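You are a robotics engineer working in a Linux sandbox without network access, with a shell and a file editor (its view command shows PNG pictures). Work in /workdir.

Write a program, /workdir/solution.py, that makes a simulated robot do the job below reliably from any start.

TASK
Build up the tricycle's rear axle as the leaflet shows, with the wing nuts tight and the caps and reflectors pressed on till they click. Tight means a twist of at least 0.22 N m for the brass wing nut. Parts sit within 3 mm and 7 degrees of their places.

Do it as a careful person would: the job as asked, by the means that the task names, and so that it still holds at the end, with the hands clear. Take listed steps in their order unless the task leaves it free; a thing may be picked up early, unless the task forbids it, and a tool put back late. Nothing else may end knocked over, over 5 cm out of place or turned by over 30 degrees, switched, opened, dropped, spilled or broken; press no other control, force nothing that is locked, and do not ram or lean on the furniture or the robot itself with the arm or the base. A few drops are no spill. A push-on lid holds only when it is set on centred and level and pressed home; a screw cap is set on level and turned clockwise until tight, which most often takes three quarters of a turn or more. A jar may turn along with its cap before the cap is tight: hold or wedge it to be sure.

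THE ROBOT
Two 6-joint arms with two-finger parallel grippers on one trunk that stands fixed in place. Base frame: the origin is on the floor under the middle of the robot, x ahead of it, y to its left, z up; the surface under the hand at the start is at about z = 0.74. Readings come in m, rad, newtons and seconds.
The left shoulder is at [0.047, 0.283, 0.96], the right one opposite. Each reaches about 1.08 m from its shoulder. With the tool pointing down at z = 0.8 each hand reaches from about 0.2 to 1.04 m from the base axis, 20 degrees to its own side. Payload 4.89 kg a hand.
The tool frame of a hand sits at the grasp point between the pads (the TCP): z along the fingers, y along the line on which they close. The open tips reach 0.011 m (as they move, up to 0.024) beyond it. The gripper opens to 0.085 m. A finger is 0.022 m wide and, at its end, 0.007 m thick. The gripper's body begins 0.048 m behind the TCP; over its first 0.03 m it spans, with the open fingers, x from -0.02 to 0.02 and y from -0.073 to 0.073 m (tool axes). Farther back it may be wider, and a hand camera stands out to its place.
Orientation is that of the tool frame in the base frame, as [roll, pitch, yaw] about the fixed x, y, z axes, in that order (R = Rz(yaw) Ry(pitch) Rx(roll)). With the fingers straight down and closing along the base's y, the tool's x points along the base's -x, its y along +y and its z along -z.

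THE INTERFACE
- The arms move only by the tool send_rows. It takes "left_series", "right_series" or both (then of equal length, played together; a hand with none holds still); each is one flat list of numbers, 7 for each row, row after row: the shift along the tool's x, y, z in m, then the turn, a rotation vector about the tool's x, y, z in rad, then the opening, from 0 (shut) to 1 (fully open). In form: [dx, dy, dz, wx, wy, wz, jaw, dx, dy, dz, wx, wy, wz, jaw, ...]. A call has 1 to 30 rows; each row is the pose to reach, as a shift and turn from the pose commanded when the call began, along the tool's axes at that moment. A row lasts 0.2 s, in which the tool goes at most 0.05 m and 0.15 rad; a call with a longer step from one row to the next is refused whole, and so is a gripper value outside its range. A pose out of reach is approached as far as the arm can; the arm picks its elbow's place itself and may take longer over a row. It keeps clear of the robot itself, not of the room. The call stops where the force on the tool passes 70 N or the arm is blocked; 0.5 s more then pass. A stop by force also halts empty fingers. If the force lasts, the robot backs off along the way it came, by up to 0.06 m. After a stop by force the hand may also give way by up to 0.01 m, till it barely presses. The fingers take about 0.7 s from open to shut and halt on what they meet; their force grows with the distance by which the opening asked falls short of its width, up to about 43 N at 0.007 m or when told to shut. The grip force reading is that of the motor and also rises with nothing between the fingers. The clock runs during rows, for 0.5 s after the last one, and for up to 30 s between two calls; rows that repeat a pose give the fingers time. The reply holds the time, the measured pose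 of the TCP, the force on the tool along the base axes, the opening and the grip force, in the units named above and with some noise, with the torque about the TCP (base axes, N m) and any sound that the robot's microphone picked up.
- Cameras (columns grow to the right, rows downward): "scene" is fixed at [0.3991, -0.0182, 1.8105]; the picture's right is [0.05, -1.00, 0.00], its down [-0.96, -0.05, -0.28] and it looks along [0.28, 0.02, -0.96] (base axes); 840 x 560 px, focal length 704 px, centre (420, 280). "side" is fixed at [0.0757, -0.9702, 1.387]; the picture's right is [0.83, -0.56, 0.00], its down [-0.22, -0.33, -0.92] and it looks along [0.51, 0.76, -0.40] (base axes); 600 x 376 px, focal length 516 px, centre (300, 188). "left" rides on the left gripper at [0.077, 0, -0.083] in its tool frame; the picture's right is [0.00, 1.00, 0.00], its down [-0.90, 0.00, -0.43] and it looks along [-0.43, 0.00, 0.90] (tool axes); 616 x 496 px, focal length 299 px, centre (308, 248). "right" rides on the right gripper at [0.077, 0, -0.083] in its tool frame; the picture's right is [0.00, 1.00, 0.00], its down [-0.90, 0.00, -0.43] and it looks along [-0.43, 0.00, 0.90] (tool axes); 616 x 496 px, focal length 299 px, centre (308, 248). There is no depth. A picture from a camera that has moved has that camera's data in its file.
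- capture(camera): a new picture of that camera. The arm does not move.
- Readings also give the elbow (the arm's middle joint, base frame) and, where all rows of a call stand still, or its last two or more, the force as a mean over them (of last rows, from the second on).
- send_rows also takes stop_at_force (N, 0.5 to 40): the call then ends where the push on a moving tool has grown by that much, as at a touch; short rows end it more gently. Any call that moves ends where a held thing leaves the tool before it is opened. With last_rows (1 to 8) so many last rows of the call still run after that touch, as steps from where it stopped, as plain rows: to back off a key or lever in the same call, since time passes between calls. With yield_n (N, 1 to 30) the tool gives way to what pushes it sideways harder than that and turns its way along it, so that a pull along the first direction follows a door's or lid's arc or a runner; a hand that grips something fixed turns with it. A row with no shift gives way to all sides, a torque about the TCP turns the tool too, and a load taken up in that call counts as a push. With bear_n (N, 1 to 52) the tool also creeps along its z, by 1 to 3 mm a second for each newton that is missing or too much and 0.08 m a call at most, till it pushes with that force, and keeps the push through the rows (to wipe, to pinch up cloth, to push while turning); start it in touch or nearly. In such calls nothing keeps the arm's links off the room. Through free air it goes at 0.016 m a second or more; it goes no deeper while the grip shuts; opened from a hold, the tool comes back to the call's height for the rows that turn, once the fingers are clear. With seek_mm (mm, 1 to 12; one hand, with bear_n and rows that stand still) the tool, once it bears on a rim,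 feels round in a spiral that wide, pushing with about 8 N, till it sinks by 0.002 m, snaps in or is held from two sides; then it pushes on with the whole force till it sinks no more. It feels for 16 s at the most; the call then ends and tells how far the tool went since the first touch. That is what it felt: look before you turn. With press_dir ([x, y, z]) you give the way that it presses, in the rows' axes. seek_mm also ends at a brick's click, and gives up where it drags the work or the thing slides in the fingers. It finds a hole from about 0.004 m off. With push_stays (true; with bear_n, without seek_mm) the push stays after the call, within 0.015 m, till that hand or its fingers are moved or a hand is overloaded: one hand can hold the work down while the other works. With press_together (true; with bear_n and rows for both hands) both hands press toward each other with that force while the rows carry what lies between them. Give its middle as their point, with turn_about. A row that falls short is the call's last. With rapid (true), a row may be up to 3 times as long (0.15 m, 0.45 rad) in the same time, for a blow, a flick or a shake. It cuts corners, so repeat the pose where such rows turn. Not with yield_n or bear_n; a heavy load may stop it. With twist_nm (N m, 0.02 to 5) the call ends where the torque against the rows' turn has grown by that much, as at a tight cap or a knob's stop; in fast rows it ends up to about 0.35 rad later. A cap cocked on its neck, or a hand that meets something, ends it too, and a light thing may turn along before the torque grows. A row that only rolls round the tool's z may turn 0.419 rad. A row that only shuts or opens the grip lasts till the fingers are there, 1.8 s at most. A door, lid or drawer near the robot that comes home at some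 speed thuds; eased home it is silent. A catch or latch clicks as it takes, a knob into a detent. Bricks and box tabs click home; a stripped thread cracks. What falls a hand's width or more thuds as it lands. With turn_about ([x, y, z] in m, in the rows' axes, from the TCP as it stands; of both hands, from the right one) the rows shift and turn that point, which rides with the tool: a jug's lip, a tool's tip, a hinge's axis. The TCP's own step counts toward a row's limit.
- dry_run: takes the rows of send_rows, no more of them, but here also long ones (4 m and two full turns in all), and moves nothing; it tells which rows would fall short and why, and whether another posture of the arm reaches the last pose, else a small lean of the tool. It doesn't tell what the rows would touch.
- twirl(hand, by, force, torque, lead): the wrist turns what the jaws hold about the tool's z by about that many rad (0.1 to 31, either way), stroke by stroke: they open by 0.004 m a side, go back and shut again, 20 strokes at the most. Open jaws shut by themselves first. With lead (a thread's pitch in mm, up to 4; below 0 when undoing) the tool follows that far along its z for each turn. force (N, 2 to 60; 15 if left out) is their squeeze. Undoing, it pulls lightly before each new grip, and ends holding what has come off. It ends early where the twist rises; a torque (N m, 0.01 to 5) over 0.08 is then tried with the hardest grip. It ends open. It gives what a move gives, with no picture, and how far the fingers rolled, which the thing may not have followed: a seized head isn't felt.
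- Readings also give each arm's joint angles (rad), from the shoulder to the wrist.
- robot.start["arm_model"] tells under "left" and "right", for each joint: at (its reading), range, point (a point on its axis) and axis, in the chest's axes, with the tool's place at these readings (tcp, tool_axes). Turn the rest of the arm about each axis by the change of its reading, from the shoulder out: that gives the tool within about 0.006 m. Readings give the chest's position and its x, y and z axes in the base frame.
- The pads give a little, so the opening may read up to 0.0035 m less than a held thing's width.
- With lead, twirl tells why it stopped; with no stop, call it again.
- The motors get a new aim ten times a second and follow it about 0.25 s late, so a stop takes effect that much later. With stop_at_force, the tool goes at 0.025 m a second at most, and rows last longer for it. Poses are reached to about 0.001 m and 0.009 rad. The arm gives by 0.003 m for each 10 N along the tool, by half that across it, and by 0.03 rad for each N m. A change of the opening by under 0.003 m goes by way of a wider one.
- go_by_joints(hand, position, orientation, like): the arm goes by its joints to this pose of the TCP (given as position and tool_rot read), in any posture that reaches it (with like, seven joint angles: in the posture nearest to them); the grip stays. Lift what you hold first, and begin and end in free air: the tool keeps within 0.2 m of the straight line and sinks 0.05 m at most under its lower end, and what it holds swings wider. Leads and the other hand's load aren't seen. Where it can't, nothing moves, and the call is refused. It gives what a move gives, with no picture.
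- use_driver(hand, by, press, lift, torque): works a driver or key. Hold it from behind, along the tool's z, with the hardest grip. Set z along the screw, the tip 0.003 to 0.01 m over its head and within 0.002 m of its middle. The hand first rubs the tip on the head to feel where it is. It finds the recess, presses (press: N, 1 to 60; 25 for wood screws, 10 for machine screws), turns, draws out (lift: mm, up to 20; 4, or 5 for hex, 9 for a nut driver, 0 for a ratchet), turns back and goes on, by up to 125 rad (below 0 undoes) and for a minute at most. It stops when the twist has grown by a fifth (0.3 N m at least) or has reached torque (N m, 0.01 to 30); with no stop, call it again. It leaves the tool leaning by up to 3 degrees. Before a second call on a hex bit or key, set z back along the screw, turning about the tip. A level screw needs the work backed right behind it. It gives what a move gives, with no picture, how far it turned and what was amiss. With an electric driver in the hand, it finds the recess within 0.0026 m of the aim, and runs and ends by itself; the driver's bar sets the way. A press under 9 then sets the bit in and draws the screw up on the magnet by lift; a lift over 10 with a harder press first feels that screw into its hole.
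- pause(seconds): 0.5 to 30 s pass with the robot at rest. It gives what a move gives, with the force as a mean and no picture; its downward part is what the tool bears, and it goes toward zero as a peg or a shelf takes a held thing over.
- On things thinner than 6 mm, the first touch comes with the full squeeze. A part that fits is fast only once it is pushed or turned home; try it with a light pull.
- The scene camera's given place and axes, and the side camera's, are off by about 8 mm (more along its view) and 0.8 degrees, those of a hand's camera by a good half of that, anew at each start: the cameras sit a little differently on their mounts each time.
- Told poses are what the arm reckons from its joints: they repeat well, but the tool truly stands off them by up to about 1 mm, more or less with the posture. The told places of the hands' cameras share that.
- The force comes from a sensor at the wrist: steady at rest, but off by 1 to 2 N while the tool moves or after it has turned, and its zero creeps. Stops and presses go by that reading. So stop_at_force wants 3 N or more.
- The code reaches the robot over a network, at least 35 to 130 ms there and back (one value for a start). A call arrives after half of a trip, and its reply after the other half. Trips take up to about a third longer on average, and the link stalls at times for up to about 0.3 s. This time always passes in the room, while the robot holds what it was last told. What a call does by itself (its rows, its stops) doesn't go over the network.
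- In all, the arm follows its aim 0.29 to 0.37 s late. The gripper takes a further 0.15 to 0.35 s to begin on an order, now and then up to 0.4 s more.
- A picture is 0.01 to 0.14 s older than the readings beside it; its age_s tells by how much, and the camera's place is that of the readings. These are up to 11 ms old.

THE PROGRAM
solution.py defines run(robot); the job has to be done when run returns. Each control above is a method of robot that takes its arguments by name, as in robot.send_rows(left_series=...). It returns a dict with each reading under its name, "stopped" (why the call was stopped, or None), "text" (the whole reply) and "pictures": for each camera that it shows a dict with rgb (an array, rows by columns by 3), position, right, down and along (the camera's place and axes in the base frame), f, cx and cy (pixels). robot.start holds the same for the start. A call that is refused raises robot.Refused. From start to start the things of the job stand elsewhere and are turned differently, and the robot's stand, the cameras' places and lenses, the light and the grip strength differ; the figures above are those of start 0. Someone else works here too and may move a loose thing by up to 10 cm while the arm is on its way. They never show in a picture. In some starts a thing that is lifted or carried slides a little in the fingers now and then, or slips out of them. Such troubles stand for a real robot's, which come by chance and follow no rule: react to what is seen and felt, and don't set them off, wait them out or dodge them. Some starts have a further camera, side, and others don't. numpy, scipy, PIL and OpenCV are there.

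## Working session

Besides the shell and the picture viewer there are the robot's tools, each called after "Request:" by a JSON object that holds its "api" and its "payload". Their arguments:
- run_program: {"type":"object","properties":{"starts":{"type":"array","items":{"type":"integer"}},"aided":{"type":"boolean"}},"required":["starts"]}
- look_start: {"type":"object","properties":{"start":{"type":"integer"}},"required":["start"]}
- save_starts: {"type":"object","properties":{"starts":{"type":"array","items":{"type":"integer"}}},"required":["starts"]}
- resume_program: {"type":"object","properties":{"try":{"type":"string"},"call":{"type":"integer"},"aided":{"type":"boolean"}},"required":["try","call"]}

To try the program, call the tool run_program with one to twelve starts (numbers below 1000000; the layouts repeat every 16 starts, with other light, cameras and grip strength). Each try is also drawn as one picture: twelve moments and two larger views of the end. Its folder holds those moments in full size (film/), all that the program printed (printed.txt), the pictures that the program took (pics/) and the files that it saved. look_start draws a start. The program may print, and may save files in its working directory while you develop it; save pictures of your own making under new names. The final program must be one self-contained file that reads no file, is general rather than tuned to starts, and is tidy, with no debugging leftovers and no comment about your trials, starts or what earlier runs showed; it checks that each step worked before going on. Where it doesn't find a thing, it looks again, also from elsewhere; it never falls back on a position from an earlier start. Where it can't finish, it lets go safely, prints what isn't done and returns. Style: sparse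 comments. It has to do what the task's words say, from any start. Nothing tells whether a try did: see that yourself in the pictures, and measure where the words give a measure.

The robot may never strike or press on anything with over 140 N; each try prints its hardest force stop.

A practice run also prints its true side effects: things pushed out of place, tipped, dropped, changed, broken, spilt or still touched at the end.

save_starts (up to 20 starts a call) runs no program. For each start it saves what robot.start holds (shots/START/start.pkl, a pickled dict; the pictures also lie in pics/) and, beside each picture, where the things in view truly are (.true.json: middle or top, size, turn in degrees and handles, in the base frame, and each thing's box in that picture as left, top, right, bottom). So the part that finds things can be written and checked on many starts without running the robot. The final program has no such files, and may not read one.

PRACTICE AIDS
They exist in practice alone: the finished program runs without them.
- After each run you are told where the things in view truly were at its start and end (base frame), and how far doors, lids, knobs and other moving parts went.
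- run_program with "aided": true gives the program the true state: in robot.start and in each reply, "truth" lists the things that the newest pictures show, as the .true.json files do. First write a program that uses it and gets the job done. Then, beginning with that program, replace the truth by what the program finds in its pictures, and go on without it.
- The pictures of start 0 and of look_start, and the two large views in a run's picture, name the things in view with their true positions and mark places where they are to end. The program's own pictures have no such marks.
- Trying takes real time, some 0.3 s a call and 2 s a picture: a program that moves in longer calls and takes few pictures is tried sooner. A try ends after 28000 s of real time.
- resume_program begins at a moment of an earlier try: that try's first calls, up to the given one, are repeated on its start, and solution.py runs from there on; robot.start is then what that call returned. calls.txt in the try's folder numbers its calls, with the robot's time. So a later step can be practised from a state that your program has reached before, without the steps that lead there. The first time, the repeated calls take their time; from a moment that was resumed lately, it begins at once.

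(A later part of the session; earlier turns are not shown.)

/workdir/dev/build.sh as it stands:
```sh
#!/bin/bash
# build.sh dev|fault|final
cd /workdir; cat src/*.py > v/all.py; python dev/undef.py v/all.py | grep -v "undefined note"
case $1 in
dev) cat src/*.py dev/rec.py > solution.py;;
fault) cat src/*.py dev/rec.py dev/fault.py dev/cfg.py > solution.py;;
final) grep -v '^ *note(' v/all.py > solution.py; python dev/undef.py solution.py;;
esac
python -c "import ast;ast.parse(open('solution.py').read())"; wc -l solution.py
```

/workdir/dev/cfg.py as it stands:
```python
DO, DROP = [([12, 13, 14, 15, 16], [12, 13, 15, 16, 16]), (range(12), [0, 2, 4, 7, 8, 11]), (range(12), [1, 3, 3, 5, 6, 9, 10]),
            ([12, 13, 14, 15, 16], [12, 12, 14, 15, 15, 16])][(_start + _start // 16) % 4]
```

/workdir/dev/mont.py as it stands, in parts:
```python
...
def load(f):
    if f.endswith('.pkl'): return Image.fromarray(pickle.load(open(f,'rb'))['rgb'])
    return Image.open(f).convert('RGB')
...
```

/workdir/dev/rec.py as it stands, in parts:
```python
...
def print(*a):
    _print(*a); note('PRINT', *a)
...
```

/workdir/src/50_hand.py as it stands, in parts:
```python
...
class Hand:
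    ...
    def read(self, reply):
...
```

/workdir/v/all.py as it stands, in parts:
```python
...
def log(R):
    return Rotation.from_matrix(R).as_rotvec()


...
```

```bash
cd /workdir && dev/build.sh final >/dev/null; awk 'length>120{print FILENAME":"FNR": "length": "$0}' src/*.py | grep -v "note(" ; dev/build.sh dev
```

```text
src/20_parts.py:22: 122:         hold = np.sqrt(np.clip((inside - min(0.001, (high - low) / 8000)) / 0.003, 0, 1)).reshape(-1, 2, 9).mean(2).min(1)
src/20_parts.py:55: 121:     def __init__(self, name, colour, pieces, rims, grips, spins=range(0, 360, 15), reversible=False, bore=0, cells=None):
src/20_parts.py:116: 125:         return [Part(shape, s, facing(mm(*store) * [1, s, 1], s * Y), facing(mm(-3, s * y, 100), s * Y), run) for s in sides]
src/20_parts.py:127: 126:         *[Part(REFLECTOR, s, facing(mm(-158, 55 * s - 325, 21), -X), facing(mm(-65, s * 48, 102), -X), 5.5) for s in (-1, 1)]]
src/40_fit.py:17: 121:         wood = cv2.medianBlur(np.uint8(100 * np.clip(grey, 0.44, 1 if colour == 'steel' else 0.6)), 71) / np.float32(100)
src/44_find.py:11: 131:         hole, around = [np.percentile(view.sample(view.raw, face(rings([(r, 0), (r + 1, 0)]))).sum(1), 25) + 9 for r in (1.5, 6.5)]
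src/44_find.py:12: 127:         votes -= end * np.clip(np.log(around / hole) - 0.15, -0.2, 0.2) * ramp(end * pose.z @ unit(view.o - face.p), 0.15, 0.6)
src/50_hand.py:36: 122:         self.pose = self.to_bench @ Pose(reading('position'), Rotation.from_euler('xyz', reading('tool_rot')).as_matrix())
src/50_hand.py:82: 121:         groups = [(fingers(PAD, gap), 0), (fingers(KNUCKLE, gap), 0.002), (BODY, 0.005), ((links - places[0]) @ R, 0.06)]
src/50_hand.py:85: 122:         return np.min([distance(np.vstack(places[:, None] + points @ R.T), boxes).reshape(len(places), -1).min(1) - margin
src/50_hand.py:120: 121:             if all(self.spare_reach(b) > -0.001 and norm(log(a.R.T @ b.R)) < 0.147 and self.room(a, b, gap, boxes) > need
src/50_hand.py:139: 122:         for (backs, squeeze), height in itertools.product((((0,), 0.0003), (detours, 0.0003), (detours, 0.004)), heights):
src/60_plan.py:56: 121:         takings.append((hand, grip, np.array([base + grip_costs(hand, grip, pose, LIFT * Z, boxes) for pose in starts])))
src/60_plan.py:74: 125:                 found[j] = Plan(costs.min(), hand, Pose(grip.places[costs.argmin()], grip.R), grip.width, starts[i], ends[j])
src/60_plan.py:81: 125:         return next(moves(hands, part, start, [home.spun(a) for a in shape.spins], home.z * (part.run + 0.008), boxes), None)
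src/60_plan.py:172: 124:             ways.append((0.5 * norm(way) - openness + 0.1 * sum(angle(way, old) < 40 for old in part.pushes), heading, way))
src/60_plan.py:206: 121:     """The fingers nip the part anyhow, or, shut, draw a washer along under their tips and push any other from behind."""
src/60_plan.py:221: 123:                 path = p + np.vstack([np.outer((1, 0), way) - STAND_OFF * R[:, 2], np.outer((0, 1, 0.25, 0.5, 0.75), way)])
src/60_plan.py:222: 123:                 if all(hand.spare_reach(Pose(q, R)) > 0.001 and hand.clearance(q, R, opening, boxes)[0] > 0 for q in path):
src/70_search.py:63: 122:                 (brass if other.shape.colour in ('brass', 'orange') else grey).extend(map(other.pose, other.shape.pieces))
src/80_job.py:126: 133:         lift = max(LIFT * Z, LIFT / 2 * Z, key=lambda up: min(0.003, distance(start(part.shape.cloud) + up, self.obstacles()).min()))
unknown attrs {'send_rows', 'capture', 'Refused', '_replace', 'x', 'stop'}
unused {'__invert__', '__init__', '__matmul__', '__call__'}
1739 solution.py
```

Request:
{"api": "run_program", "payload": {"starts": [227,228,230,232,233,234,236,237,238,239,246,252]}}

```text
start 227: the program ran to its end; ended at 1014 s after 412 calls; force stops 0; side effects: none; picture: runs/039_start227/film.png
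truly, at the start (base frame, m): axle spacer middle [0.743, 0.18, 0.757], turned 0.0 degrees; axle washer middle [0.743, 0.23, 0.763], turned 0.0 degrees; axle washer middle [0.743, 0.27, 0.763], turned 0.0 degrees; repainted wheel middle [0.95, 0.49, 0.82], turned 0.0 degrees; linch pin middle [0.8, -0.135, 0.772], turned -90.0 degrees; axle spacer middle [0.743, 0.1, 0.757], turned 0.0 degrees; axle washer middle [0.743, 0.05, 0.763], turned 0.0 degrees; axle washer middle [0.743, 0.01, 0.763], turned 0.0 degrees; repainted wheel middle [0.95, -0.21, 0.82], turned 0.0 degrees; linch pin middle [0.8, -0.235, 0.772], turned -90.0 degrees; rubber tread middle [0.76, 0.465, 0.764], turned -90.0 degrees; axle cap middle [0.743, 0.32, 0.762], turned 0.0 degrees; tail reflector middle [0.742, -0.13, 0.761], turned -90.0 degrees; brass wing nut middle [0.819, -0.004, 0.751], turned -106.0 degrees; axle cap middle [0.743, -0.04, 0.762], turned 0.0 degrees; tail reflector middle [0.742, -0.24, 0.761], turned -90.0 degrees
truly, at the end (base frame, m): axle spacer middle [0.897, 0.237, 0.84], turned 0.0 degrees; axle washer middle [0.897, 0.25, 0.84], turned 0.0 degrees; axle washer middle [0.897, 0.291, 0.84], turned 0.0 degrees; repainted wheel middle [0.897, 0.271, 0.839], turned -1.0 degrees; linch pin middle [0.898, 0.297, 0.846], turned -90.0 degrees; axle spacer middle [0.897, 0.043, 0.84], turned 0.0 degrees; axle washer middle [0.897, 0.03, 0.84], turned 0.0 degrees; axle washer middle [0.897, -0.011, 0.84], turned 0.0 degrees; repainted wheel middle [0.897, 0.01, 0.839], turned 0.0 degrees; linch pin middle [0.896, -0.017, 0.846], turned -90.0 degrees; rubber tread middle [0.896, 0.139, 0.861], turned -90.0 degrees; axle cap middle [0.897, 0.313, 0.84], turned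 0.0 degrees; tail reflector middle [0.835, 0.188, 0.842], turned -90.0 degrees; brass wing nut middle [0.897, 0.082, 0.875], turned 93.0 degrees; axle cap middle [0.897, -0.033, 0.84], turned 0.0 degrees; tail reflector middle [0.835, 0.092, 0.842], turned -90.0 degrees
The rear axle is built up.

start 228: the program ran to its end; ended at 978 s after 405 calls; force stops 0; side effects: none; picture: runs/039_start228/film.png
truly, at the start (base frame, m): axle spacer middle [0.693, 0.18, 0.757], turned 0.0 degrees; axle washer middle [0.693, 0.23, 0.763], turned 0.0 degrees; axle washer middle [0.693, 0.27, 0.763], turned 0.0 degrees; repainted wheel middle [0.9, 0.49, 0.82], turned 0.0 degrees; linch pin middle [0.75, -0.135, 0.772], turned -90.0 degrees; axle spacer middle [0.693, 0.1, 0.757], turned 0.0 degrees; axle washer middle [0.693, 0.05, 0.763], turned 0.0 degrees; axle washer middle [0.693, 0.01, 0.763], turned 0.0 degrees; repainted wheel middle [0.9, -0.21, 0.82], turned 0.0 degrees; linch pin middle [0.75, -0.235, 0.772], turned -90.0 degrees; rubber tread middle [0.71, 0.465, 0.764], turned -90.0 degrees; axle cap middle [0.693, 0.319, 0.762], turned 0.0 degrees; tail reflector middle [0.692, -0.13, 0.761], turned -90.0 degrees; brass wing nut middle [0.636, -0.164, 0.747], turned 103.0 degrees; axle cap middle [0.693, -0.04, 0.762], turned 0.0 degrees; tail reflector middle [0.692, -0.24, 0.761], turned -90.0 degrees
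truly, at the end (base frame, m): axle spacer middle [0.847, 0.237, 0.84], turned 0.0 degrees; axle washer middle [0.847, 0.25, 0.84], turned 0.0 degrees; axle washer middle [0.847, 0.29, 0.84], turned 0.0 degrees; repainted wheel middle [0.847, 0.27, 0.839], turned 0.0 degrees; linch pin middle [0.846, 0.297, 0.846], turned -88.0 degrees; axle spacer middle [0.847, 0.043, 0.84], turned 0.0 degrees; axle washer middle [0.847, 0.029, 0.84], turned 0.0 degrees; axle washer middle [0.847, -0.011, 0.84], turned 0.0 degrees; repainted wheel middle [0.847, 0.009, 0.84], turned 0.0 degrees; linch pin middle [0.848, -0.018, 0.846], turned -90.0 degrees; rubber tread middle [0.847, 0.14, 0.861], turned -90.0 degrees; axle cap middle [0.847, 0.313, 0.84], turned 0.0 degrees; tail reflector middle [0.785, 0.188, 0.842], turned -90.0 degrees; brass wing nut middle [0.847, 0.082, 0.875], turned -168.0 degrees; axle cap middle [0.847, -0.033, 0.84], turned 0.0 degrees; tail reflector middle [0.785, 0.092, 0.842], turned -90.0 degrees
left wing nut: the right hand has no clear way
The rear axle is built up.

start 230: the program ran to its end; ended at 1121 s after 474 calls; force stops 0; side effects: none; picture: runs/039_start230/film.png
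truly, at the start (base frame, m): axle spacer middle [0.643, 0.08, 0.757], turned 0.0 degrees; axle washer middle [0.643, 0.13, 0.763], turned 0.0 degrees; axle washer middle [0.643, 0.17, 0.763], turned 0.0 degrees; repainted wheel middle [0.85, 0.39, 0.82], turned 0.0 degrees; linch pin middle [0.7, -0.235, 0.772], turned -90.0 degrees; axle spacer middle [0.643, 0.0, 0.757], turned 0.0 degrees; axle washer middle [0.643, -0.05, 0.763], turned 0.0 degrees; axle washer middle [0.643, -0.09, 0.763], turned 0.0 degrees; repainted wheel middle [0.85, -0.31, 0.82], turned 0.0 degrees; linch pin middle [0.7, -0.335, 0.772], turned -90.0 degrees; rubber tread middle [0.66, 0.365, 0.764], turned -90.0 degrees; axle cap middle [0.643, 0.219, 0.762], turned 0.0 degrees; tail reflector middle [0.642, -0.23, 0.761], turned -90.0 degrees; brass wing nut middle [0.703, -0.174, 0.747], turned 175.0 degrees; axle cap middle [0.643, -0.14, 0.762], turned 0.0 degrees; tail reflector middle [0.642, -0.34, 0.761], turned -90.0 degrees
truly, at the end (base frame, m): axle spacer middle [0.797, 0.137, 0.84], turned 0.0 degrees; axle washer middle [0.797, 0.15, 0.84], turned 0.0 degrees; axle washer middle [0.797, 0.19, 0.84], turned 180.0 degrees; repainted wheel middle [0.797, 0.17, 0.84], turned 0.0 degrees; linch pin middle [0.796, 0.197, 0.846], turned -90.0 degrees; axle spacer middle [0.797, -0.057, 0.84], turned 0.0 degrees; axle washer middle [0.797, -0.071, 0.84], turned 0.0 degrees; axle washer middle [0.797, -0.111, 0.84], turned 0.0 degrees; repainted wheel middle [0.797, -0.091, 0.839], turned 0.0 degrees; linch pin middle [0.796, -0.118, 0.846], turned -90.0 degrees; rubber tread middle [0.796, 0.039, 0.861], turned -90.0 degrees; axle cap middle [0.797, 0.213, 0.84], turned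 0.0 degrees; tail reflector middle [0.735, 0.088, 0.842], turned -90.0 degrees; brass wing nut middle [0.797, -0.018, 0.875], turned -153.0 degrees; axle cap middle [0.797, -0.133, 0.84], turned 0.0 degrees; tail reflector middle [0.735, -0.008, 0.842], turned -90.0 degrees
right wing nut: the part has slipped in the right hand
left washer: the part has slipped in the left hand
right wing nut: the part has slipped in the right hand
The rear axle is built up.

start 232: the program ran to its end; ended at 937 s after 411 calls; force stops 0; side effects: none; picture: runs/039_start232/film.png
truly, at the start (base frame, m): axle spacer middle [0.643, 0.08, 0.757], turned 0.0 degrees; axle washer middle [0.643, 0.13, 0.763], turned 0.0 degrees; axle washer middle [0.643, 0.17, 0.763], turned 0.0 degrees; repainted wheel middle [0.85, 0.39, 0.82], turned 0.0 degrees; linch pin middle [0.7, -0.235, 0.772], turned -90.0 degrees; axle spacer middle [0.643, 0.0, 0.757], turned 0.0 degrees; axle washer middle [0.643, -0.05, 0.763], turned 0.0 degrees; axle washer middle [0.643, -0.09, 0.763], turned 0.0 degrees; repainted wheel middle [0.85, -0.31, 0.82], turned 0.0 degrees; linch pin middle [0.7, -0.335, 0.772], turned -90.0 degrees; rubber tread middle [0.66, 0.365, 0.764], turned -90.0 degrees; axle cap middle [0.643, 0.219, 0.762], turned 0.0 degrees; tail reflector middle [0.642, -0.23, 0.761], turned -90.0 degrees; brass wing nut middle [0.73, -0.388, 0.748], turned 27.0 degrees; axle cap middle [0.643, -0.14, 0.762], turned 0.0 degrees; tail reflector middle [0.642, -0.34, 0.761], turned -90.0 degrees
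truly, at the end (base frame, m): axle spacer middle [0.797, 0.137, 0.84], turned 0.0 degrees; axle washer middle [0.797, 0.15, 0.84], turned 0.0 degrees; axle washer middle [0.797, 0.19, 0.84], turned 0.0 degrees; repainted wheel middle [0.797, 0.17, 0.84], turned 0.0 degrees; linch pin middle [0.797, 0.198, 0.846], turned -90.0 degrees; axle spacer middle [0.797, -0.057, 0.84], turned 0.0 degrees; axle washer middle [0.797, -0.071, 0.84], turned 0.0 degrees; axle washer middle [0.797, -0.111, 0.84], turned 0.0 degrees; repainted wheel middle [0.797, -0.091, 0.84], turned 0.0 degrees; linch pin middle [0.796, -0.118, 0.846], turned -90.0 degrees; rubber tread middle [0.796, 0.039, 0.861], turned -90.0 degrees; axle cap middle [0.797, 0.213, 0.84], turned 0.0 degrees; tail reflector middle [0.735, 0.088, 0.842], turned -90.0 degrees; brass wing nut middle [0.797, -0.018, 0.875], turned 59.0 degrees; axle cap middle [0.797, -0.133, 0.84], turned 0.0 degrees; tail reflector middle [0.735, -0.008, 0.842], turned -90.0 degrees
left wing nut: it is not where it was
right wing nut: the fingers have missed it
The rear axle is built up.

start 233: the program ran to its end; ended at 977 s after 423 calls; force stops 0; side effects: none; picture: runs/039_start233/film.png
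truly, at the start (base frame, m): axle spacer middle [0.643, 0.18, 0.757], turned 0.0 degrees; axle washer middle [0.643, 0.23, 0.763], turned 0.0 degrees; axle washer middle [0.643, 0.27, 0.763], turned 0.0 degrees; repainted wheel middle [0.85, 0.49, 0.82], turned 0.0 degrees; linch pin middle [0.7, -0.135, 0.772], turned -90.0 degrees; axle spacer middle [0.643, 0.1, 0.757], turned 0.0 degrees; axle washer middle [0.643, 0.05, 0.763], turned 0.0 degrees; axle washer middle [0.643, 0.01, 0.763], turned 0.0 degrees; repainted wheel middle [0.85, -0.21, 0.82], turned 0.0 degrees; linch pin middle [0.7, -0.235, 0.772], turned -90.0 degrees; rubber tread middle [0.66, 0.465, 0.764], turned -90.0 degrees; axle cap middle [0.643, 0.319, 0.762], turned 0.0 degrees; tail reflector middle [0.642, -0.13, 0.761], turned -90.0 degrees; brass wing nut middle [0.649, -0.091, 0.75], turned -3.0 degrees; axle cap middle [0.643, -0.04, 0.762], turned 0.0 degrees; tail reflector middle [0.642, -0.24, 0.761], turned -90.0 degrees
truly, at the end (base frame, m): axle spacer middle [0.797, 0.237, 0.84], turned 0.0 degrees; axle washer middle [0.797, 0.25, 0.84], turned 0.0 degrees; axle washer middle [0.797, 0.291, 0.84], turned 0.0 degrees; repainted wheel middle [0.797, 0.27, 0.839], turned 0.0 degrees; linch pin middle [0.798, 0.298, 0.846], turned -90.0 degrees; axle spacer middle [0.797, 0.043, 0.84], turned 0.0 degrees; axle washer middle [0.797, 0.029, 0.84], turned 0.0 degrees; axle washer middle [0.797, -0.011, 0.84], turned 0.0 degrees; repainted wheel middle [0.797, 0.009, 0.84], turned 0.0 degrees; linch pin middle [0.796, -0.018, 0.846], turned -90.0 degrees; rubber tread middle [0.797, 0.139, 0.861], turned -90.0 degrees; axle cap middle [0.797, 0.313, 0.84], turned 0.0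 degrees; tail reflector middle [0.735, 0.188, 0.842], turned -90.0 degrees; brass wing nut middle [0.797, 0.082, 0.875], turned 98.0 degrees; axle cap middle [0.797, -0.033, 0.84], turned 0.0 degrees; tail reflector middle [0.735, 0.092, 0.842], turned -90.0 degrees
left wing nut: it is not where it was
The rear axle is built up.

start 234: the program ran to its end; ended at 1122 s after 486 calls; force stops 0; side effects: none; picture: runs/039_start234/film.png
truly, at the start (base frame, m): axle spacer middle [0.643, 0.08, 0.757], turned 0.0 degrees; axle washer middle [0.643, 0.13, 0.763], turned 0.0 degrees; axle washer middle [0.643, 0.17, 0.763], turned 0.0 degrees; repainted wheel middle [0.85, 0.39, 0.82], turned 0.0 degrees; linch pin middle [0.7, -0.235, 0.772], turned -90.0 degrees; axle spacer middle [0.643, 0.0, 0.757], turned 0.0 degrees; axle washer middle [0.643, -0.05, 0.763], turned 0.0 degrees; axle washer middle [0.643, -0.09, 0.763], turned 0.0 degrees; repainted wheel middle [0.85, -0.31, 0.82], turned 0.0 degrees; linch pin middle [0.7, -0.335, 0.772], turned -90.0 degrees; rubber tread middle [0.66, 0.365, 0.764], turned -90.0 degrees; axle cap middle [0.643, 0.219, 0.762], turned 0.0 degrees; tail reflector middle [0.642, -0.23, 0.761], turned -90.0 degrees; brass wing nut middle [0.954, -0.24, 0.751], turned -1.0 degrees; axle cap middle [0.643, -0.14, 0.762], turned 0.0 degrees; tail reflector middle [0.642, -0.34, 0.761], turned -90.0 degrees
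truly, at the end (base frame, m): axle spacer middle [0.797, 0.137, 0.84], turned 0.0 degrees; axle washer middle [0.797, 0.15, 0.84], turned 0.0 degrees; axle washer middle [0.797, 0.19, 0.84], turned 0.0 degrees; repainted wheel middle [0.797, 0.17, 0.839], turned 0.0 degrees; linch pin middle [0.798, 0.197, 0.846], turned -89.0 degrees; axle spacer middle [0.797, -0.057, 0.84], turned 0.0 degrees; axle washer middle [0.797, -0.071, 0.84], turned 0.0 degrees; axle washer middle [0.797, -0.111, 0.84], turned 0.0 degrees; repainted wheel middle [0.797, -0.091, 0.839], turned 0.0 degrees; linch pin middle [0.798, -0.118, 0.846], turned -90.0 degrees; rubber tread middle [0.797, 0.039, 0.861], turned -90.0 degrees; axle cap middle [0.797, 0.213, 0.84], turned -180.0 degrees; tail reflector middle [0.735, 0.088, 0.842], turned -90.0 degrees; brass wing nut middle [0.797, 0.098, 0.875], turned 83.0 degrees; axle cap middle [0.797, -0.133, 0.84], turned 0.0 degrees; tail reflector middle [0.735, -0.008, 0.842], turned -90.0 degrees
right wheel: the part has slipped in the right hand
left cap: the part has slipped in the left hand
right wing nut: the part has slipped in the right hand
left reflector: the part has slipped in the right hand
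The rear axle is built up.

start 236: the program ran to its end; ended at 945 s after 388 calls; force stops 0; side effects: none; picture: runs/039_start236/film.png
truly, at the start (base frame, m): axle spacer middle [0.643, 0.08, 0.757], turned 0.0 degrees; axle washer middle [0.643, 0.13, 0.763], turned 0.0 degrees; axle washer middle [0.643, 0.17, 0.763], turned 0.0 degrees; repainted wheel middle [0.85, 0.39, 0.82], turned 0.0 degrees; linch pin middle [0.7, -0.235, 0.772], turned -90.0 degrees; axle spacer middle [0.643, 0.0, 0.757], turned 0.0 degrees; axle washer middle [0.643, -0.05, 0.763], turned 0.0 degrees; axle washer middle [0.643, -0.09, 0.763], turned 0.0 degrees; repainted wheel middle [0.85, -0.31, 0.82], turned 0.0 degrees; linch pin middle [0.7, -0.335, 0.772], turned -90.0 degrees; rubber tread middle [0.66, 0.365, 0.764], turned -90.0 degrees; axle cap middle [0.643, 0.219, 0.762], turned 0.0 degrees; tail reflector middle [0.642, -0.23, 0.761], turned -90.0 degrees; brass wing nut middle [0.688, -0.402, 0.747], turned 3.0 degrees; axle cap middle [0.643, -0.14, 0.762], turned 0.0 degrees; tail reflector middle [0.642, -0.34, 0.761], turned -90.0 degrees
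truly, at the end (base frame, m): axle spacer middle [0.797, 0.137, 0.84], turned 0.0 degrees; axle washer middle [0.797, 0.15, 0.84], turned 0.0 degrees; axle washer middle [0.797, 0.19, 0.84], turned 0.0 degrees; repainted wheel middle [0.797, 0.17, 0.839], turned 0.0 degrees; linch pin middle [0.796, 0.198, 0.846], turned -90.0 degrees; axle spacer middle [0.797, -0.057, 0.84], turned 0.0 degrees; axle washer middle [0.797, -0.071, 0.84], turned 0.0 degrees; axle washer middle [0.797, -0.111, 0.84], turned 0.0 degrees; repainted wheel middle [0.797, -0.091, 0.84], turned 0.0 degrees; linch pin middle [0.796, -0.118, 0.846], turned -90.0 degrees; rubber tread middle [0.796, 0.039, 0.861], turned -90.0 degrees; axle cap middle [0.797, 0.213, 0.84], turned 0.0 degrees; tail reflector middle [0.735, 0.088, 0.842], turned -90.0 degrees; brass wing nut middle [0.797, -0.018, 0.875], turned -153.0 degrees; axle cap middle [0.797, -0.133, 0.84], turned 0.0 degrees; tail reflector middle [0.735, -0.008, 0.842], turned -90.0 degrees
The rear axle is built up.

start 237: the program ran to its end; ended at 962 s after 396 calls; force stops 0; side effects: none; picture: runs/039_start237/film.png
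truly, at the start (base frame, m): axle spacer middle [0.643, 0.08, 0.757], turned 0.0 degrees; axle washer middle [0.643, 0.13, 0.763], turned 0.0 degrees; axle washer middle [0.643, 0.17, 0.763], turned 0.0 degrees; repainted wheel middle [0.85, 0.39, 0.82], turned 0.0 degrees; linch pin middle [0.7, -0.235, 0.772], turned -90.0 degrees; axle spacer middle [0.643, 0.0, 0.757], turned 0.0 degrees; axle washer middle [0.643, -0.05, 0.763], turned 0.0 degrees; axle washer middle [0.643, -0.09, 0.763], turned 0.0 degrees; repainted wheel middle [0.85, -0.31, 0.82], turned 0.0 degrees; linch pin middle [0.7, -0.335, 0.772], turned -90.0 degrees; rubber tread middle [0.66, 0.365, 0.764], turned -90.0 degrees; axle cap middle [0.643, 0.219, 0.762], turned 0.0 degrees; tail reflector middle [0.642, -0.23, 0.761], turned -90.0 degrees; brass wing nut middle [0.752, -0.086, 0.751], turned 81.0 degrees; axle cap middle [0.643, -0.14, 0.762], turned 0.0 degrees; tail reflector middle [0.642, -0.34, 0.761], turned -90.0 degrees
truly, at the end (base frame, m): axle spacer middle [0.797, 0.137, 0.84], turned 0.0 degrees; axle washer middle [0.797, 0.15, 0.84], turned 0.0 degrees; axle washer middle [0.797, 0.19, 0.84], turned 0.0 degrees; repainted wheel middle [0.797, 0.17, 0.839], turned 0.0 degrees; linch pin middle [0.797, 0.198, 0.846], turned -90.0 degrees; axle spacer middle [0.797, -0.057, 0.84], turned 0.0 degrees; axle washer middle [0.797, -0.071, 0.84], turned 0.0 degrees; axle washer middle [0.797, -0.111, 0.84], turned 0.0 degrees; repainted wheel middle [0.797, -0.091, 0.84], turned 0.0 degrees; linch pin middle [0.796, -0.118, 0.846], turned -90.0 degrees; rubber tread middle [0.797, 0.04, 0.861], turned -90.0 degrees; axle cap middle [0.797, 0.213, 0.84], turned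 0.0 degrees; tail reflector middle [0.735, 0.088, 0.842], turned -90.0 degrees; brass wing nut middle [0.797, -0.018, 0.875], turned -121.0 degrees; axle cap middle [0.797, -0.133, 0.84], turned 0.0 degrees; tail reflector middle [0.735, -0.008, 0.842], turned -90.0 degrees
The rear axle is built up.

start 238: the program ran to its end; ended at 896 s after 389 calls; force stops 0; side effects: none; picture: runs/039_start238/film.png
truly, at the start (base frame, m): axle spacer middle [0.693, 0.13, 0.757], turned 0.0 degrees; axle washer middle [0.693, 0.18, 0.763], turned 0.0 degrees; axle washer middle [0.693, 0.22, 0.763], turned 0.0 degrees; repainted wheel middle [0.9, 0.44, 0.82], turned 0.0 degrees; linch pin middle [0.75, -0.185, 0.772], turned -90.0 degrees; axle spacer middle [0.693, 0.05, 0.757], turned 0.0 degrees; axle washer middle [0.693, 0.0, 0.763], turned 0.0 degrees; axle washer middle [0.693, -0.04, 0.763], turned 0.0 degrees; repainted wheel middle [0.9, -0.26, 0.82], turned 0.0 degrees; linch pin middle [0.75, -0.285, 0.772], turned -90.0 degrees; rubber tread middle [0.71, 0.415, 0.764], turned -90.0 degrees; axle cap middle [0.693, 0.27, 0.762], turned 0.0 degrees; tail reflector middle [0.692, -0.18, 0.761], turned -90.0 degrees; brass wing nut middle [0.787, -0.107, 0.751], turned -7.0 degrees; axle cap middle [0.693, -0.09, 0.762], turned 0.0 degrees; tail reflector middle [0.692, -0.29, 0.761], turned -90.0 degrees
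truly, at the end (base frame, m): axle spacer middle [0.847, 0.187, 0.84], turned 0.0 degrees; axle washer middle [0.847, 0.2, 0.84], turned 0.0 degrees; axle washer middle [0.847, 0.241, 0.84], turned 0.0 degrees; repainted wheel middle [0.847, 0.22, 0.839], turned 0.0 degrees; linch pin middle [0.848, 0.248, 0.846], turned -90.0 degrees; axle spacer middle [0.847, -0.007, 0.84], turned 0.0 degrees; axle washer middle [0.847, -0.02, 0.84], turned 0.0 degrees; axle washer middle [0.847, -0.061, 0.84], turned 0.0 degrees; repainted wheel middle [0.847, -0.04, 0.839], turned 0.0 degrees; linch pin middle [0.846, -0.068, 0.846], turned -90.0 degrees; rubber tread middle [0.847, 0.09, 0.861], turned -90.0 degrees; axle cap middle [0.847, 0.263, 0.84], turned 0.0 degrees; tail reflector middle [0.785, 0.138, 0.842], turned -90.0 degrees; brass wing nut middle [0.847, 0.148, 0.875], turned 125.0 degrees; axle cap middle [0.847, -0.083, 0.84], turned 0.0 degrees; tail reflector middle [0.785, 0.042, 0.842], turned -90.0 degrees
The rear axle is built up.

start 239: the program ran to its end; ended at 1011 s after 485 calls; force stops 0; side effects: none; picture: runs/039_start239/film.png
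truly, at the start (base frame, m): axle spacer middle [0.643, 0.08, 0.757], turned 0.0 degrees; axle washer middle [0.643, 0.13, 0.763], turned 0.0 degrees; axle washer middle [0.643, 0.17, 0.763], turned 0.0 degrees; repainted wheel middle [0.85, 0.39, 0.82], turned 0.0 degrees; linch pin middle [0.7, -0.235, 0.772], turned -90.0 degrees; axle spacer middle [0.643, 0.0, 0.757], turned 0.0 degrees; axle washer middle [0.643, -0.05, 0.763], turned 0.0 degrees; axle washer middle [0.643, -0.09, 0.763], turned 0.0 degrees; repainted wheel middle [0.85, -0.31, 0.82], turned 0.0 degrees; linch pin middle [0.7, -0.335, 0.772], turned -90.0 degrees; rubber tread middle [0.66, 0.365, 0.764], turned -90.0 degrees; axle cap middle [0.643, 0.22, 0.762], turned 0.0 degrees; tail reflector middle [0.642, -0.23, 0.761], turned -90.0 degrees; brass wing nut middle [0.657, -0.286, 0.76], turned 85.0 degrees; axle cap middle [0.643, -0.14, 0.762], turned 0.0 degrees; tail reflector middle [0.642, -0.34, 0.761], turned -90.0 degrees
truly, at the end (base frame, m): axle spacer middle [0.797, 0.137, 0.84], turned 0.0 degrees; axle washer middle [0.797, 0.15, 0.84], turned 0.0 degrees; axle washer middle [0.797, 0.191, 0.84], turned 0.0 degrees; repainted wheel middle [0.797, 0.17, 0.839], turned 0.0 degrees; linch pin middle [0.797, 0.198, 0.846], turned -90.0 degrees; axle spacer middle [0.797, -0.057, 0.84], turned 0.0 degrees; axle washer middle [0.797, -0.07, 0.84], turned 0.0 degrees; axle washer middle [0.797, -0.111, 0.84], turned 0.0 degrees; repainted wheel middle [0.797, -0.09, 0.84], turned 180.0 degrees; linch pin middle [0.798, -0.118, 0.846], turned -64.0 degrees; rubber tread middle [0.796, 0.039, 0.861], turned -90.0 degrees; axle cap middle [0.797, 0.213, 0.84], turned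 0.0 degrees; tail reflector middle [0.735, 0.088, 0.842], turned -90.0 degrees; brass wing nut middle [0.797, -0.018, 0.875], turned -147.0 degrees; axle cap middle [0.797, -0.133, 0.84], turned 0.0 degrees; tail reflector middle [0.735, -0.008, 0.842], turned -90.0 degrees
right wheel: the part has slipped in the right hand
right wheel: the part has slipped in the right hand
left wing nut: it is not where it was
left reflector: the part has slipped in the right hand
The rear axle is built up.

start 246: the program ran to its end; ended at 898 s after 388 calls; force stops 0; side effects: none; picture: runs/039_start246/film.png
truly, at the start (base frame, m): axle spacer middle [0.643, 0.08, 0.757], turned 0.0 degrees; axle washer middle [0.643, 0.13, 0.763], turned 0.0 degrees; axle washer middle [0.643, 0.17, 0.763], turned 0.0 degrees; repainted wheel middle [0.85, 0.39, 0.82], turned 0.0 degrees; linch pin middle [0.7, -0.235, 0.772], turned -90.0 degrees; axle spacer middle [0.643, 0.0, 0.757], turned 0.0 degrees; axle washer middle [0.643, -0.05, 0.763], turned 0.0 degrees; axle washer middle [0.643, -0.09, 0.763], turned 0.0 degrees; repainted wheel middle [0.85, -0.31, 0.82], turned 0.0 degrees; linch pin middle [0.7, -0.335, 0.772], turned -90.0 degrees; rubber tread middle [0.66, 0.365, 0.764], turned -90.0 degrees; axle cap middle [0.643, 0.22, 0.762], turned 0.0 degrees; tail reflector middle [0.642, -0.23, 0.761], turned -90.0 degrees; brass wing nut middle [0.703, -0.173, 0.747], turned 175.0 degrees; axle cap middle [0.643, -0.14, 0.762], turned 0.0 degrees; tail reflector middle [0.642, -0.34, 0.761], turned -90.0 degrees
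truly, at the end (base frame, m): axle spacer middle [0.797, 0.137, 0.84], turned 0.0 degrees; axle washer middle [0.797, 0.15, 0.84], turned 0.0 degrees; axle washer middle [0.797, 0.191, 0.84], turned 0.0 degrees; repainted wheel middle [0.797, 0.171, 0.839], turned 0.0 degrees; linch pin middle [0.798, 0.197, 0.846], turned -90.0 degrees; axle spacer middle [0.797, -0.057, 0.84], turned 0.0 degrees; axle washer middle [0.797, -0.07, 0.84], turned 0.0 degrees; axle washer middle [0.797, -0.111, 0.84], turned 0.0 degrees; repainted wheel middle [0.797, -0.09, 0.839], turned 0.0 degrees; linch pin middle [0.797, -0.118, 0.846], turned -90.0 degrees; rubber tread middle [0.797, 0.039, 0.861], turned -90.0 degrees; axle cap middle [0.797, 0.213, 0.84], turned 0.0 degrees; tail reflector middle [0.735, 0.088, 0.842], turned -90.0 degrees; brass wing nut middle [0.797, -0.018, 0.875], turned -158.0 degrees; axle cap middle [0.797, -0.133, 0.84], turned 0.0 degrees; tail reflector middle [0.735, -0.008, 0.842], turned -90.0 degrees
The rear axle is built up.

start 252: the program ran to its end; ended at 944 s after 398 calls; force stops 0; side effects: none; picture: runs/039_start252/film.png
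truly, at the start (base frame, m): axle spacer middle [0.643, 0.08, 0.757], turned 0.0 degrees; axle washer middle [0.643, 0.13, 0.763], turned 0.0 degrees; axle washer middle [0.643, 0.17, 0.763], turned 0.0 degrees; repainted wheel middle [0.85, 0.39, 0.82], turned 0.0 degrees; linch pin middle [0.7, -0.235, 0.772], turned -90.0 degrees; axle spacer middle [0.643, 0.0, 0.757], turned 0.0 degrees; axle washer middle [0.643, -0.05, 0.763], turned 0.0 degrees; axle washer middle [0.643, -0.09, 0.763], turned 0.0 degrees; repainted wheel middle [0.85, -0.31, 0.82], turned 0.0 degrees; linch pin middle [0.7, -0.335, 0.772], turned -90.0 degrees; rubber tread middle [0.66, 0.365, 0.764], turned -90.0 degrees; axle cap middle [0.643, 0.219, 0.762], turned 0.0 degrees; tail reflector middle [0.642, -0.23, 0.761], turned -90.0 degrees; brass wing nut middle [0.688, -0.402, 0.747], turned 3.0 degrees; axle cap middle [0.643, -0.14, 0.762], turned 0.0 degrees; tail reflector middle [0.642, -0.34, 0.761], turned -90.0 degrees
truly, at the end (base frame, m): axle spacer middle [0.797, 0.137, 0.84], turned 0.0 degrees; axle washer middle [0.797, 0.15, 0.84], turned 0.0 degrees; axle washer middle [0.797, 0.19, 0.84], turned 0.0 degrees; repainted wheel middle [0.797, 0.17, 0.839], turned 0.0 degrees; linch pin middle [0.796, 0.197, 0.846], turned -90.0 degrees; axle spacer middle [0.797, -0.057, 0.84], turned 0.0 degrees; axle washer middle [0.797, -0.071, 0.84], turned 0.0 degrees; axle washer middle [0.797, -0.111, 0.84], turned 0.0 degrees; repainted wheel middle [0.797, -0.091, 0.839], turned 0.0 degrees; linch pin middle [0.797, -0.118, 0.846], turned -91.0 degrees; rubber tread middle [0.798, 0.04, 0.861], turned -90.0 degrees; axle cap middle [0.797, 0.213, 0.84], turned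 0.0 degrees; tail reflector middle [0.735, 0.088, 0.842], turned -90.0 degrees; brass wing nut middle [0.797, -0.018, 0.875], turned -155.0 degrees; axle cap middle [0.797, -0.133, 0.84], turned 0.0 degrees; tail reflector middle [0.735, -0.008, 0.842], turned -90.0 degrees
The rear axle is built up.
```

```bash
cd /workdir && ls runs/039_start239 runs/039_start239/film; python - <<'EOF'
import glob,pickle,collections
C=collections.Counter()
for d in sorted(glob.glob('/workdir/runs/0*')):
    try: S=pickle.load(open(d+'/shots.pkl','rb'))
    except: continue
    last={}
    for s in S:
        for t in s.get('truth') or []:
            if t['centre'][2]>0.83 and abs(t['centre'][0]-s['frame'][0]+.003)<.004 and 'pin' in t['name'] and t['centre'][2]<0.848 and s['part'] not in (8,9): last[t['centre'][1]>s['frame'][1]]=t['tilt']
    for v in last.values(): C[v]+=1
print(sorted(C.items()))
EOF
```

```text
runs/039_start239:
calls.txt
film
film.png
log.txt
pics
printed.txt
shots.pkl
solution.py
trace.txt

runs/039_start239/film:
00_0s.png
01_36s.png
02_84s.png
03_112s.png
04_159s.png
05_227s.png
06_315s.png
07_451s.png
08_623s.png
09_731s.png
10_864s.png
11_1011s.png
[(2, 1), (3, 3), (4, 3), (5, 3), (6, 48), (7, 12), (8, 2)]
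```

View /workdir/runs/039_start239/film.png

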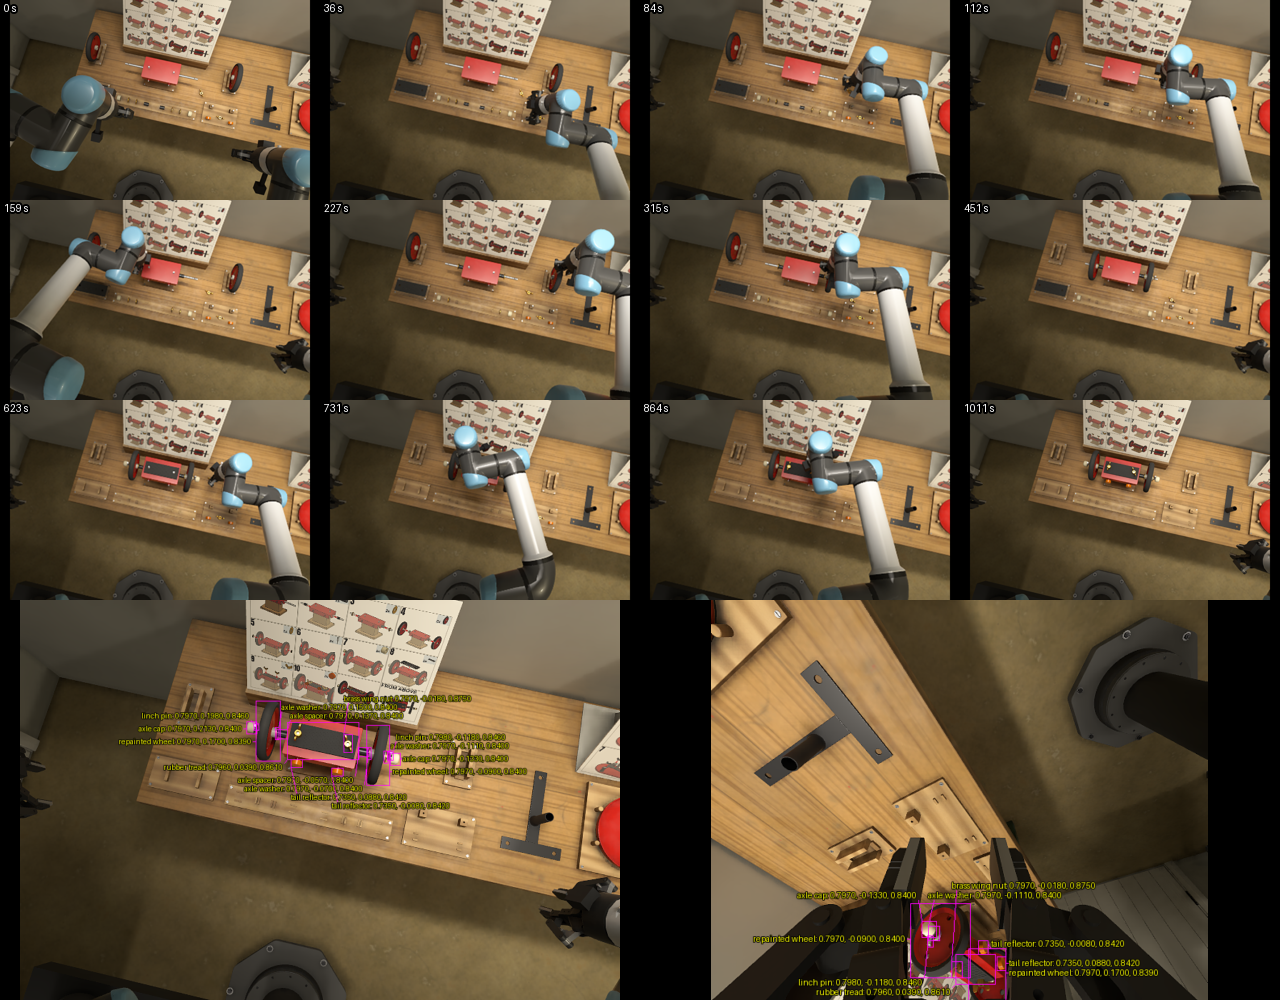

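```bash
cd /workdir; python - <<'EOF'
import glob,pickle,collections,itertools
import numpy as np
for d in sorted(glob.glob('/workdir/runs/0*')):
    try: S=pickle.load(open(d+'/shots.pkl','rb'))
    except: continue
    H=collections.defaultdict(list)
    for s in S:
        for t in s.get('truth') or []:
            if t['centre'][2]>0.83 and abs(t['centre'][0]-s['frame'][0]+.003)<.004 and 'pin' in t['name'] and t['centre'][2]<0.848:
                O=np.round(np.array(s['frame'][:2])-[0,.04],2)+[0,.04]; c=np.array(t['centre'][:2])-O; sd=np.sign(c[1])
                H[sd].append(f"{t['tilt']}({round(c[0]*1e3+3)},{round(abs(c[1])*1e3-158)})")
    if H: print(d[14:],' | '.join(('L ' if k>0 else 'R ')+' '.join([g for g,_ in itertools.groupby(v)][-4:]) for k,v in H.items()))
EOF
```

```text
013_start35 R 6(1,0) | L 6(1,0)
015_start48 R 5(0,0) | L 6(-1,-1)
015_start49 R 6(-1,0) | L 6(-1,0)
015_start52 R 6(-1,0) | L 6(1,0)
015_start54 R 6(-1,0) | L 6(-1,0)
015_start55 R 6(-1,0) | L 6(-1,-1)
015_start56 R 3(0,0) | L 6(-1,0)
015_start60 R 6(1,0) | L 6(-1,0)
015_start61 R 6(-1,0) | L 6(-1,-1)
017_start86 R 6(1,0) | L 6(-1,0)
017_start88 R 6(1,0) | L 6(1,-1)
017_start89 R 6(1,0) | L 5(0,0)
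017_start90 R 6(1,0) | L 6(1,0)
017_start92 R 6(-1,-1) | L 2(0,-1)
018_start101 L 6(1,0)
018_start107 R 7(-1,0) | L 7(1,0)
018_start96 R 6(-1,0) | L 6(-1,-1)
018_start97 L 6(1,0)
020_start112 R 4(0,0) | L 6(1,0)
020_start113 R 6(-1,0) | L 6(-1,0)
020_start114 R 6(-1,0) | L 6(-1,-1)
020_start115 R 6(-1,0) | L 6(-1,0)
020_start116 R 6(-1,0) | L 3(0,0)
020_start117 R 7(1,0) | L 6(1,0)
020_start118 R 6(1,0) | L 4(0,0)
020_start119 R 7(1,0)
020_start120 R 6(-1,0) | L 4(0,0)
020_start122 R 6(1,0) | L 6(-1,0)
020_start123 R 7(1,0) | L 6(-1,-1)
021_start129 R 7(-1,0) | L 6(-1,0)
021_start130 R 6(1,0) | L 7(1,0)
021_start131 L 8(-1,-1)
021_start141 R 7(1,0) | L 6(-1,-1)
021_start142 R 5(0,0) | L 8(1,0)
021_start143 R 6(-1,0) | L 7(1,0)
025_start179 R 3(0,0) | L 7(1,0)
029_start194 R 6(-1,0) | L 7(-1,0)
029_start197 R 7(-1,0) | L 6(-1,-1)
029_start206 R 6(-1,0) | L 7(1,0)
```

```bash
cd /workdir && cat > dev/pt.py <<'EOF'
import glob,pickle,collections,itertools,re,sys
import numpy as np
rows=[]
for d in sorted(glob.glob('/workdir/runs/0*')):
    if int(d[14:17])<int(sys.argv[1]): continue
    try: S=pickle.load(open(d+'/shots.pkl','rb')); L=open(d+'/log.txt').read()
    except: continue
    H=collections.defaultdict(list)
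    for s in S:
        for t in s.get('truth') or []:
            if t['centre'][2]>0.83 and abs(t['centre'][0]-s['frame'][0]+.003)<.004 and 'pin' in t['name'] and t['centre'][2]<0.848:
                H['left' if t['centre'][1]>s['frame'][1] else 'right'].append((s['t'],t))
    for k,v in H.items():
        try: seg=L[L.rindex(f'plan {k} linch'):]; seg=seg[:seg.index(' plan ')]
        except: continue
        sl=re.findall(r'slid (.*) ',seg)
        rows.append((v[-1][1]['tilt'],d[14:17]+d[23:],k[0],len(v),v[-1][1]['yaw'],v[-1][1]['foot_top_z'],re.search(r'tilt (\S+)',seg)[1],'rim' in seg,re.sub(' +',' ',sl[-1]) if sl else ''))
for r in sorted(rows): print(*r)
print(v[-1][1])
EOF
python dev/pt.py 17
```

```text
2 01792 l 13 -90.0 [0.826, 0.867] 15>15 True 
3 020116 l 26 -90.0 [0.826, 0.867] 15>15 False -0.5801 [ 0.1 -0.1 1.2]
3 025179 r 38 -90.0 [0.826, 0.867] 15>15 False [ 0.3 0.1 -0.7] [-0.4 0.1 3.9]
4 020112 r 29 -90.0 [0.826, 0.867] 15>15 False -0.7449 [-0.3 0.5 1.3]
4 020118 l 54 -89.0 [0.826, 0.867] 15>15 False -0.6849 [-0.8 -0.2 3.1]
4 020120 l 26 -90.0 [0.826, 0.867] 15>15 False -0.5362 [-0.4 0.4 -0.3]
5 01789 l 9 -90.0 [0.826, 0.867] 15>15 False -0.399 [0.2 0.6 0.9]
5 021142 r 44 -90.0 [0.826, 0.867] 15>15 False -0.6535 [-1. -0.1 2.8]
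6 01786 l 4 -90.0 [0.826, 0.867] 15>15 False -0.7001 [ 0.1 1.1 -0.2]
6 01786 r 7 -90.0 [0.826, 0.867] 15>15 False -0.5998 [0.8 0.1 1.2]
6 01788 l 38 -90.0 [0.826, 0.867] 15>15 False 0.4569 [0.2 0.1 1.3]
6 01788 r 41 -90.0 [0.826, 0.867] 15>15 False -0.3848 [-0.1 0.3 0.5]
6 01789 r 12 -90.0 [0.826, 0.867] 15>15 False -0.7114 [0.7 0.2 1.8]
6 01790 l 2 -90.0 [0.826, 0.867] 15>15 False -0.4986 [-1.1 -1.1 2.9]
6 01790 r 2 -90.0 [0.826, 0.867] 15>15 False -0.5807 [-0.2 -0.4 1.3]
6 01792 r 16 -90.0 [0.826, 0.867] 15>15 False -0.679 [-0.2 -0.1 2.7]
6 018101 l 12 -90.0 [0.826, 0.867] 15>15 False -0.5105 [0.5 0.4 0.6]
6 01896 l 17 -90.0 [0.826, 0.867] 15>15 False -0.5211 [-0.3 0.4 0.8]
6 01896 r 20 -89.0 [0.826, 0.867] 0>90 False -1.221 [ 0. -0.4 1.2]
6 01897 l 25 -90.0 [0.826, 0.867] 15>15 False -0.4961 [0.1 0.1 0.4]
6 020112 l 26 -90.0 [0.826, 0.867] 15>15 False -0.424 [0.2 0. 0.9]
6 020113 l 31 -90.0 [0.826, 0.867] 15>15 False -0.493 [-0.5 0.4 0.7]
6 020113 r 34 -90.0 [0.826, 0.867] 15>15 False -0.7133 [ 0.2 -0.1 0.7]
6 020114 l 26 -90.0 [0.826, 0.867] 15>15 False -0.5833 [-0.7 -0.2 3.4]
6 020114 r 29 -90.0 [0.826, 0.867] 15>15 False -0.6817 [-0.2 -0.5 0.4]
6 020115 l 32 -90.0 [0.826, 0.867] 15>15 False -0.5839 [0.1 0.2 0.5]
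6 020115 r 35 -90.0 [0.826, 0.867] 15>15 False -0.3682 [-0.5 -1. 1.3]
6 020116 r 29 -90.0 [0.826, 0.867] 15>15 False -0.5433 [ 0.1 -0. 0.1]
6 020117 l 34 -90.0 [0.826, 0.867] 15>15 False -0.3894 [-0.1 0.1 0.2]
6 020118 r 57 -90.0 [0.826, 0.867] 15>15 False -0.6294 [-0. 0.9 0.3]
6 020120 r 29 -90.0 [0.826, 0.867] 15>15 False -0.3358 [ 0.5 -0.4 1.4]
6 020122 l 28 -90.0 [0.826, 0.867] 15>15 False -0.317 [ 0.1 -0.1 0.9]
6 020122 r 31 -90.0 [0.826, 0.867] 15>15 False -0.4255 [-0.1 -0.2 1.1]
6 020123 l 26 -90.0 [0.826, 0.867] 15>15 False -0.6253 [0.5 0.4 0.5]
6 021129 l 14 -90.0 [0.826, 0.867] 15>15 False -0.2804 [-0.2 -0.4 1. ]
6 021130 r 49 -90.0 [0.826, 0.867] 15>15 False -0.2875 [-0.6 -0.5 0.5]
6 021141 l 11 176.0 [0.826, 0.867] 15>15 False -0.4856 [-0.6 0.1 0.7]
6 021143 r 21 -48.0 [0.825, 0.867] 15>15 False -0.1994 [-0. 0.7 0.6]
6 029194 r 57 -90.0 [0.826, 0.867] 15>15 False [ 0.3 0.4 -0.7] [-0.2 -0.6 0.9]
6 029197 l 14 -90.0 [0.826, 0.867] 15>15 False [-0.4 0. -0.6] [-0.4 -0.8 0.3]
6 029206 r 38 -90.0 [0.826, 0.867] 15>15 False [ 0.3 0.6 -0.3] [-0.4 0.6 0.9]
7 018107 l 20 -105.0 [0.825, 0.867] 15>15 False -1.012 [-0.3 -0. 3.4]
7 018107 r 23 -78.0 [0.825, 0.867] 15>15 True 
7 020117 r 37 -121.0 [0.825, 0.867] 15>15 False -0.5332 [-0.4 0. 0.8]
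7 020119 r 36 -118.0 [0.825, 0.867] 15>15 False -0.7177 [0.4 0.2 1.3]
7 020123 r 29 -122.0 [0.825, 0.867] 15>15 False -0.5933 [ 0. -0.1 0.9]
7 021129 r 17 -102.0 [0.825, 0.867] 15>15 False -0.6989 [-0.4 -0.7 3.9]
7 021130 l 14 -150.0 [0.825, 0.867] 15>15 False -0.8005 [0.4 0.1 0.4]
7 021141 r 62 -121.0 [0.825, 0.867] 0>90 False -1.978 [0.8 0.3 3.7]
7 021143 l 14 -98.0 [0.825, 0.867] 15>15 False -0.8813 [-0.5 -0.2 0.8]
7 025179 l 35 -60.0 [0.825, 0.867] 15>15 False [ 0.7 -0.2 -0.9] [ 0.6 -1.1 0.4]
7 029194 l 50 -51.0 [0.825, 0.867] 15>15 False [ 0.1 -0.1 -0.9] [-0.5 0.3 0.6]
7 029197 r 17 -60.0 [0.825, 0.867] 15>15 False [ 0.7 0.3 -1. ] [-1. -1. 3.5]
7 029206 l 20 30.0 [0.825, 0.867] 15>15 False [ 0.3 -0.3 -0.8] [-0.2 -0.1 0.4]
8 021131 l 14 -111.0 [0.825, 0.867] 15>15 False -0.7307 [-0.2 -0.4 0.7]
8 021142 l 19 -111.0 [0.825, 0.867] 15>15 False -1.155 [0.2 0.2 0.9]
{'name': 'linch pin', 'centre': [0.848, 0.248, 0.846], 'size': [0.009, 0.009, 0.041], 'yaw': 30.0, 'tilt': 7, 'foot_top_z': [0.825, 0.867]}
```

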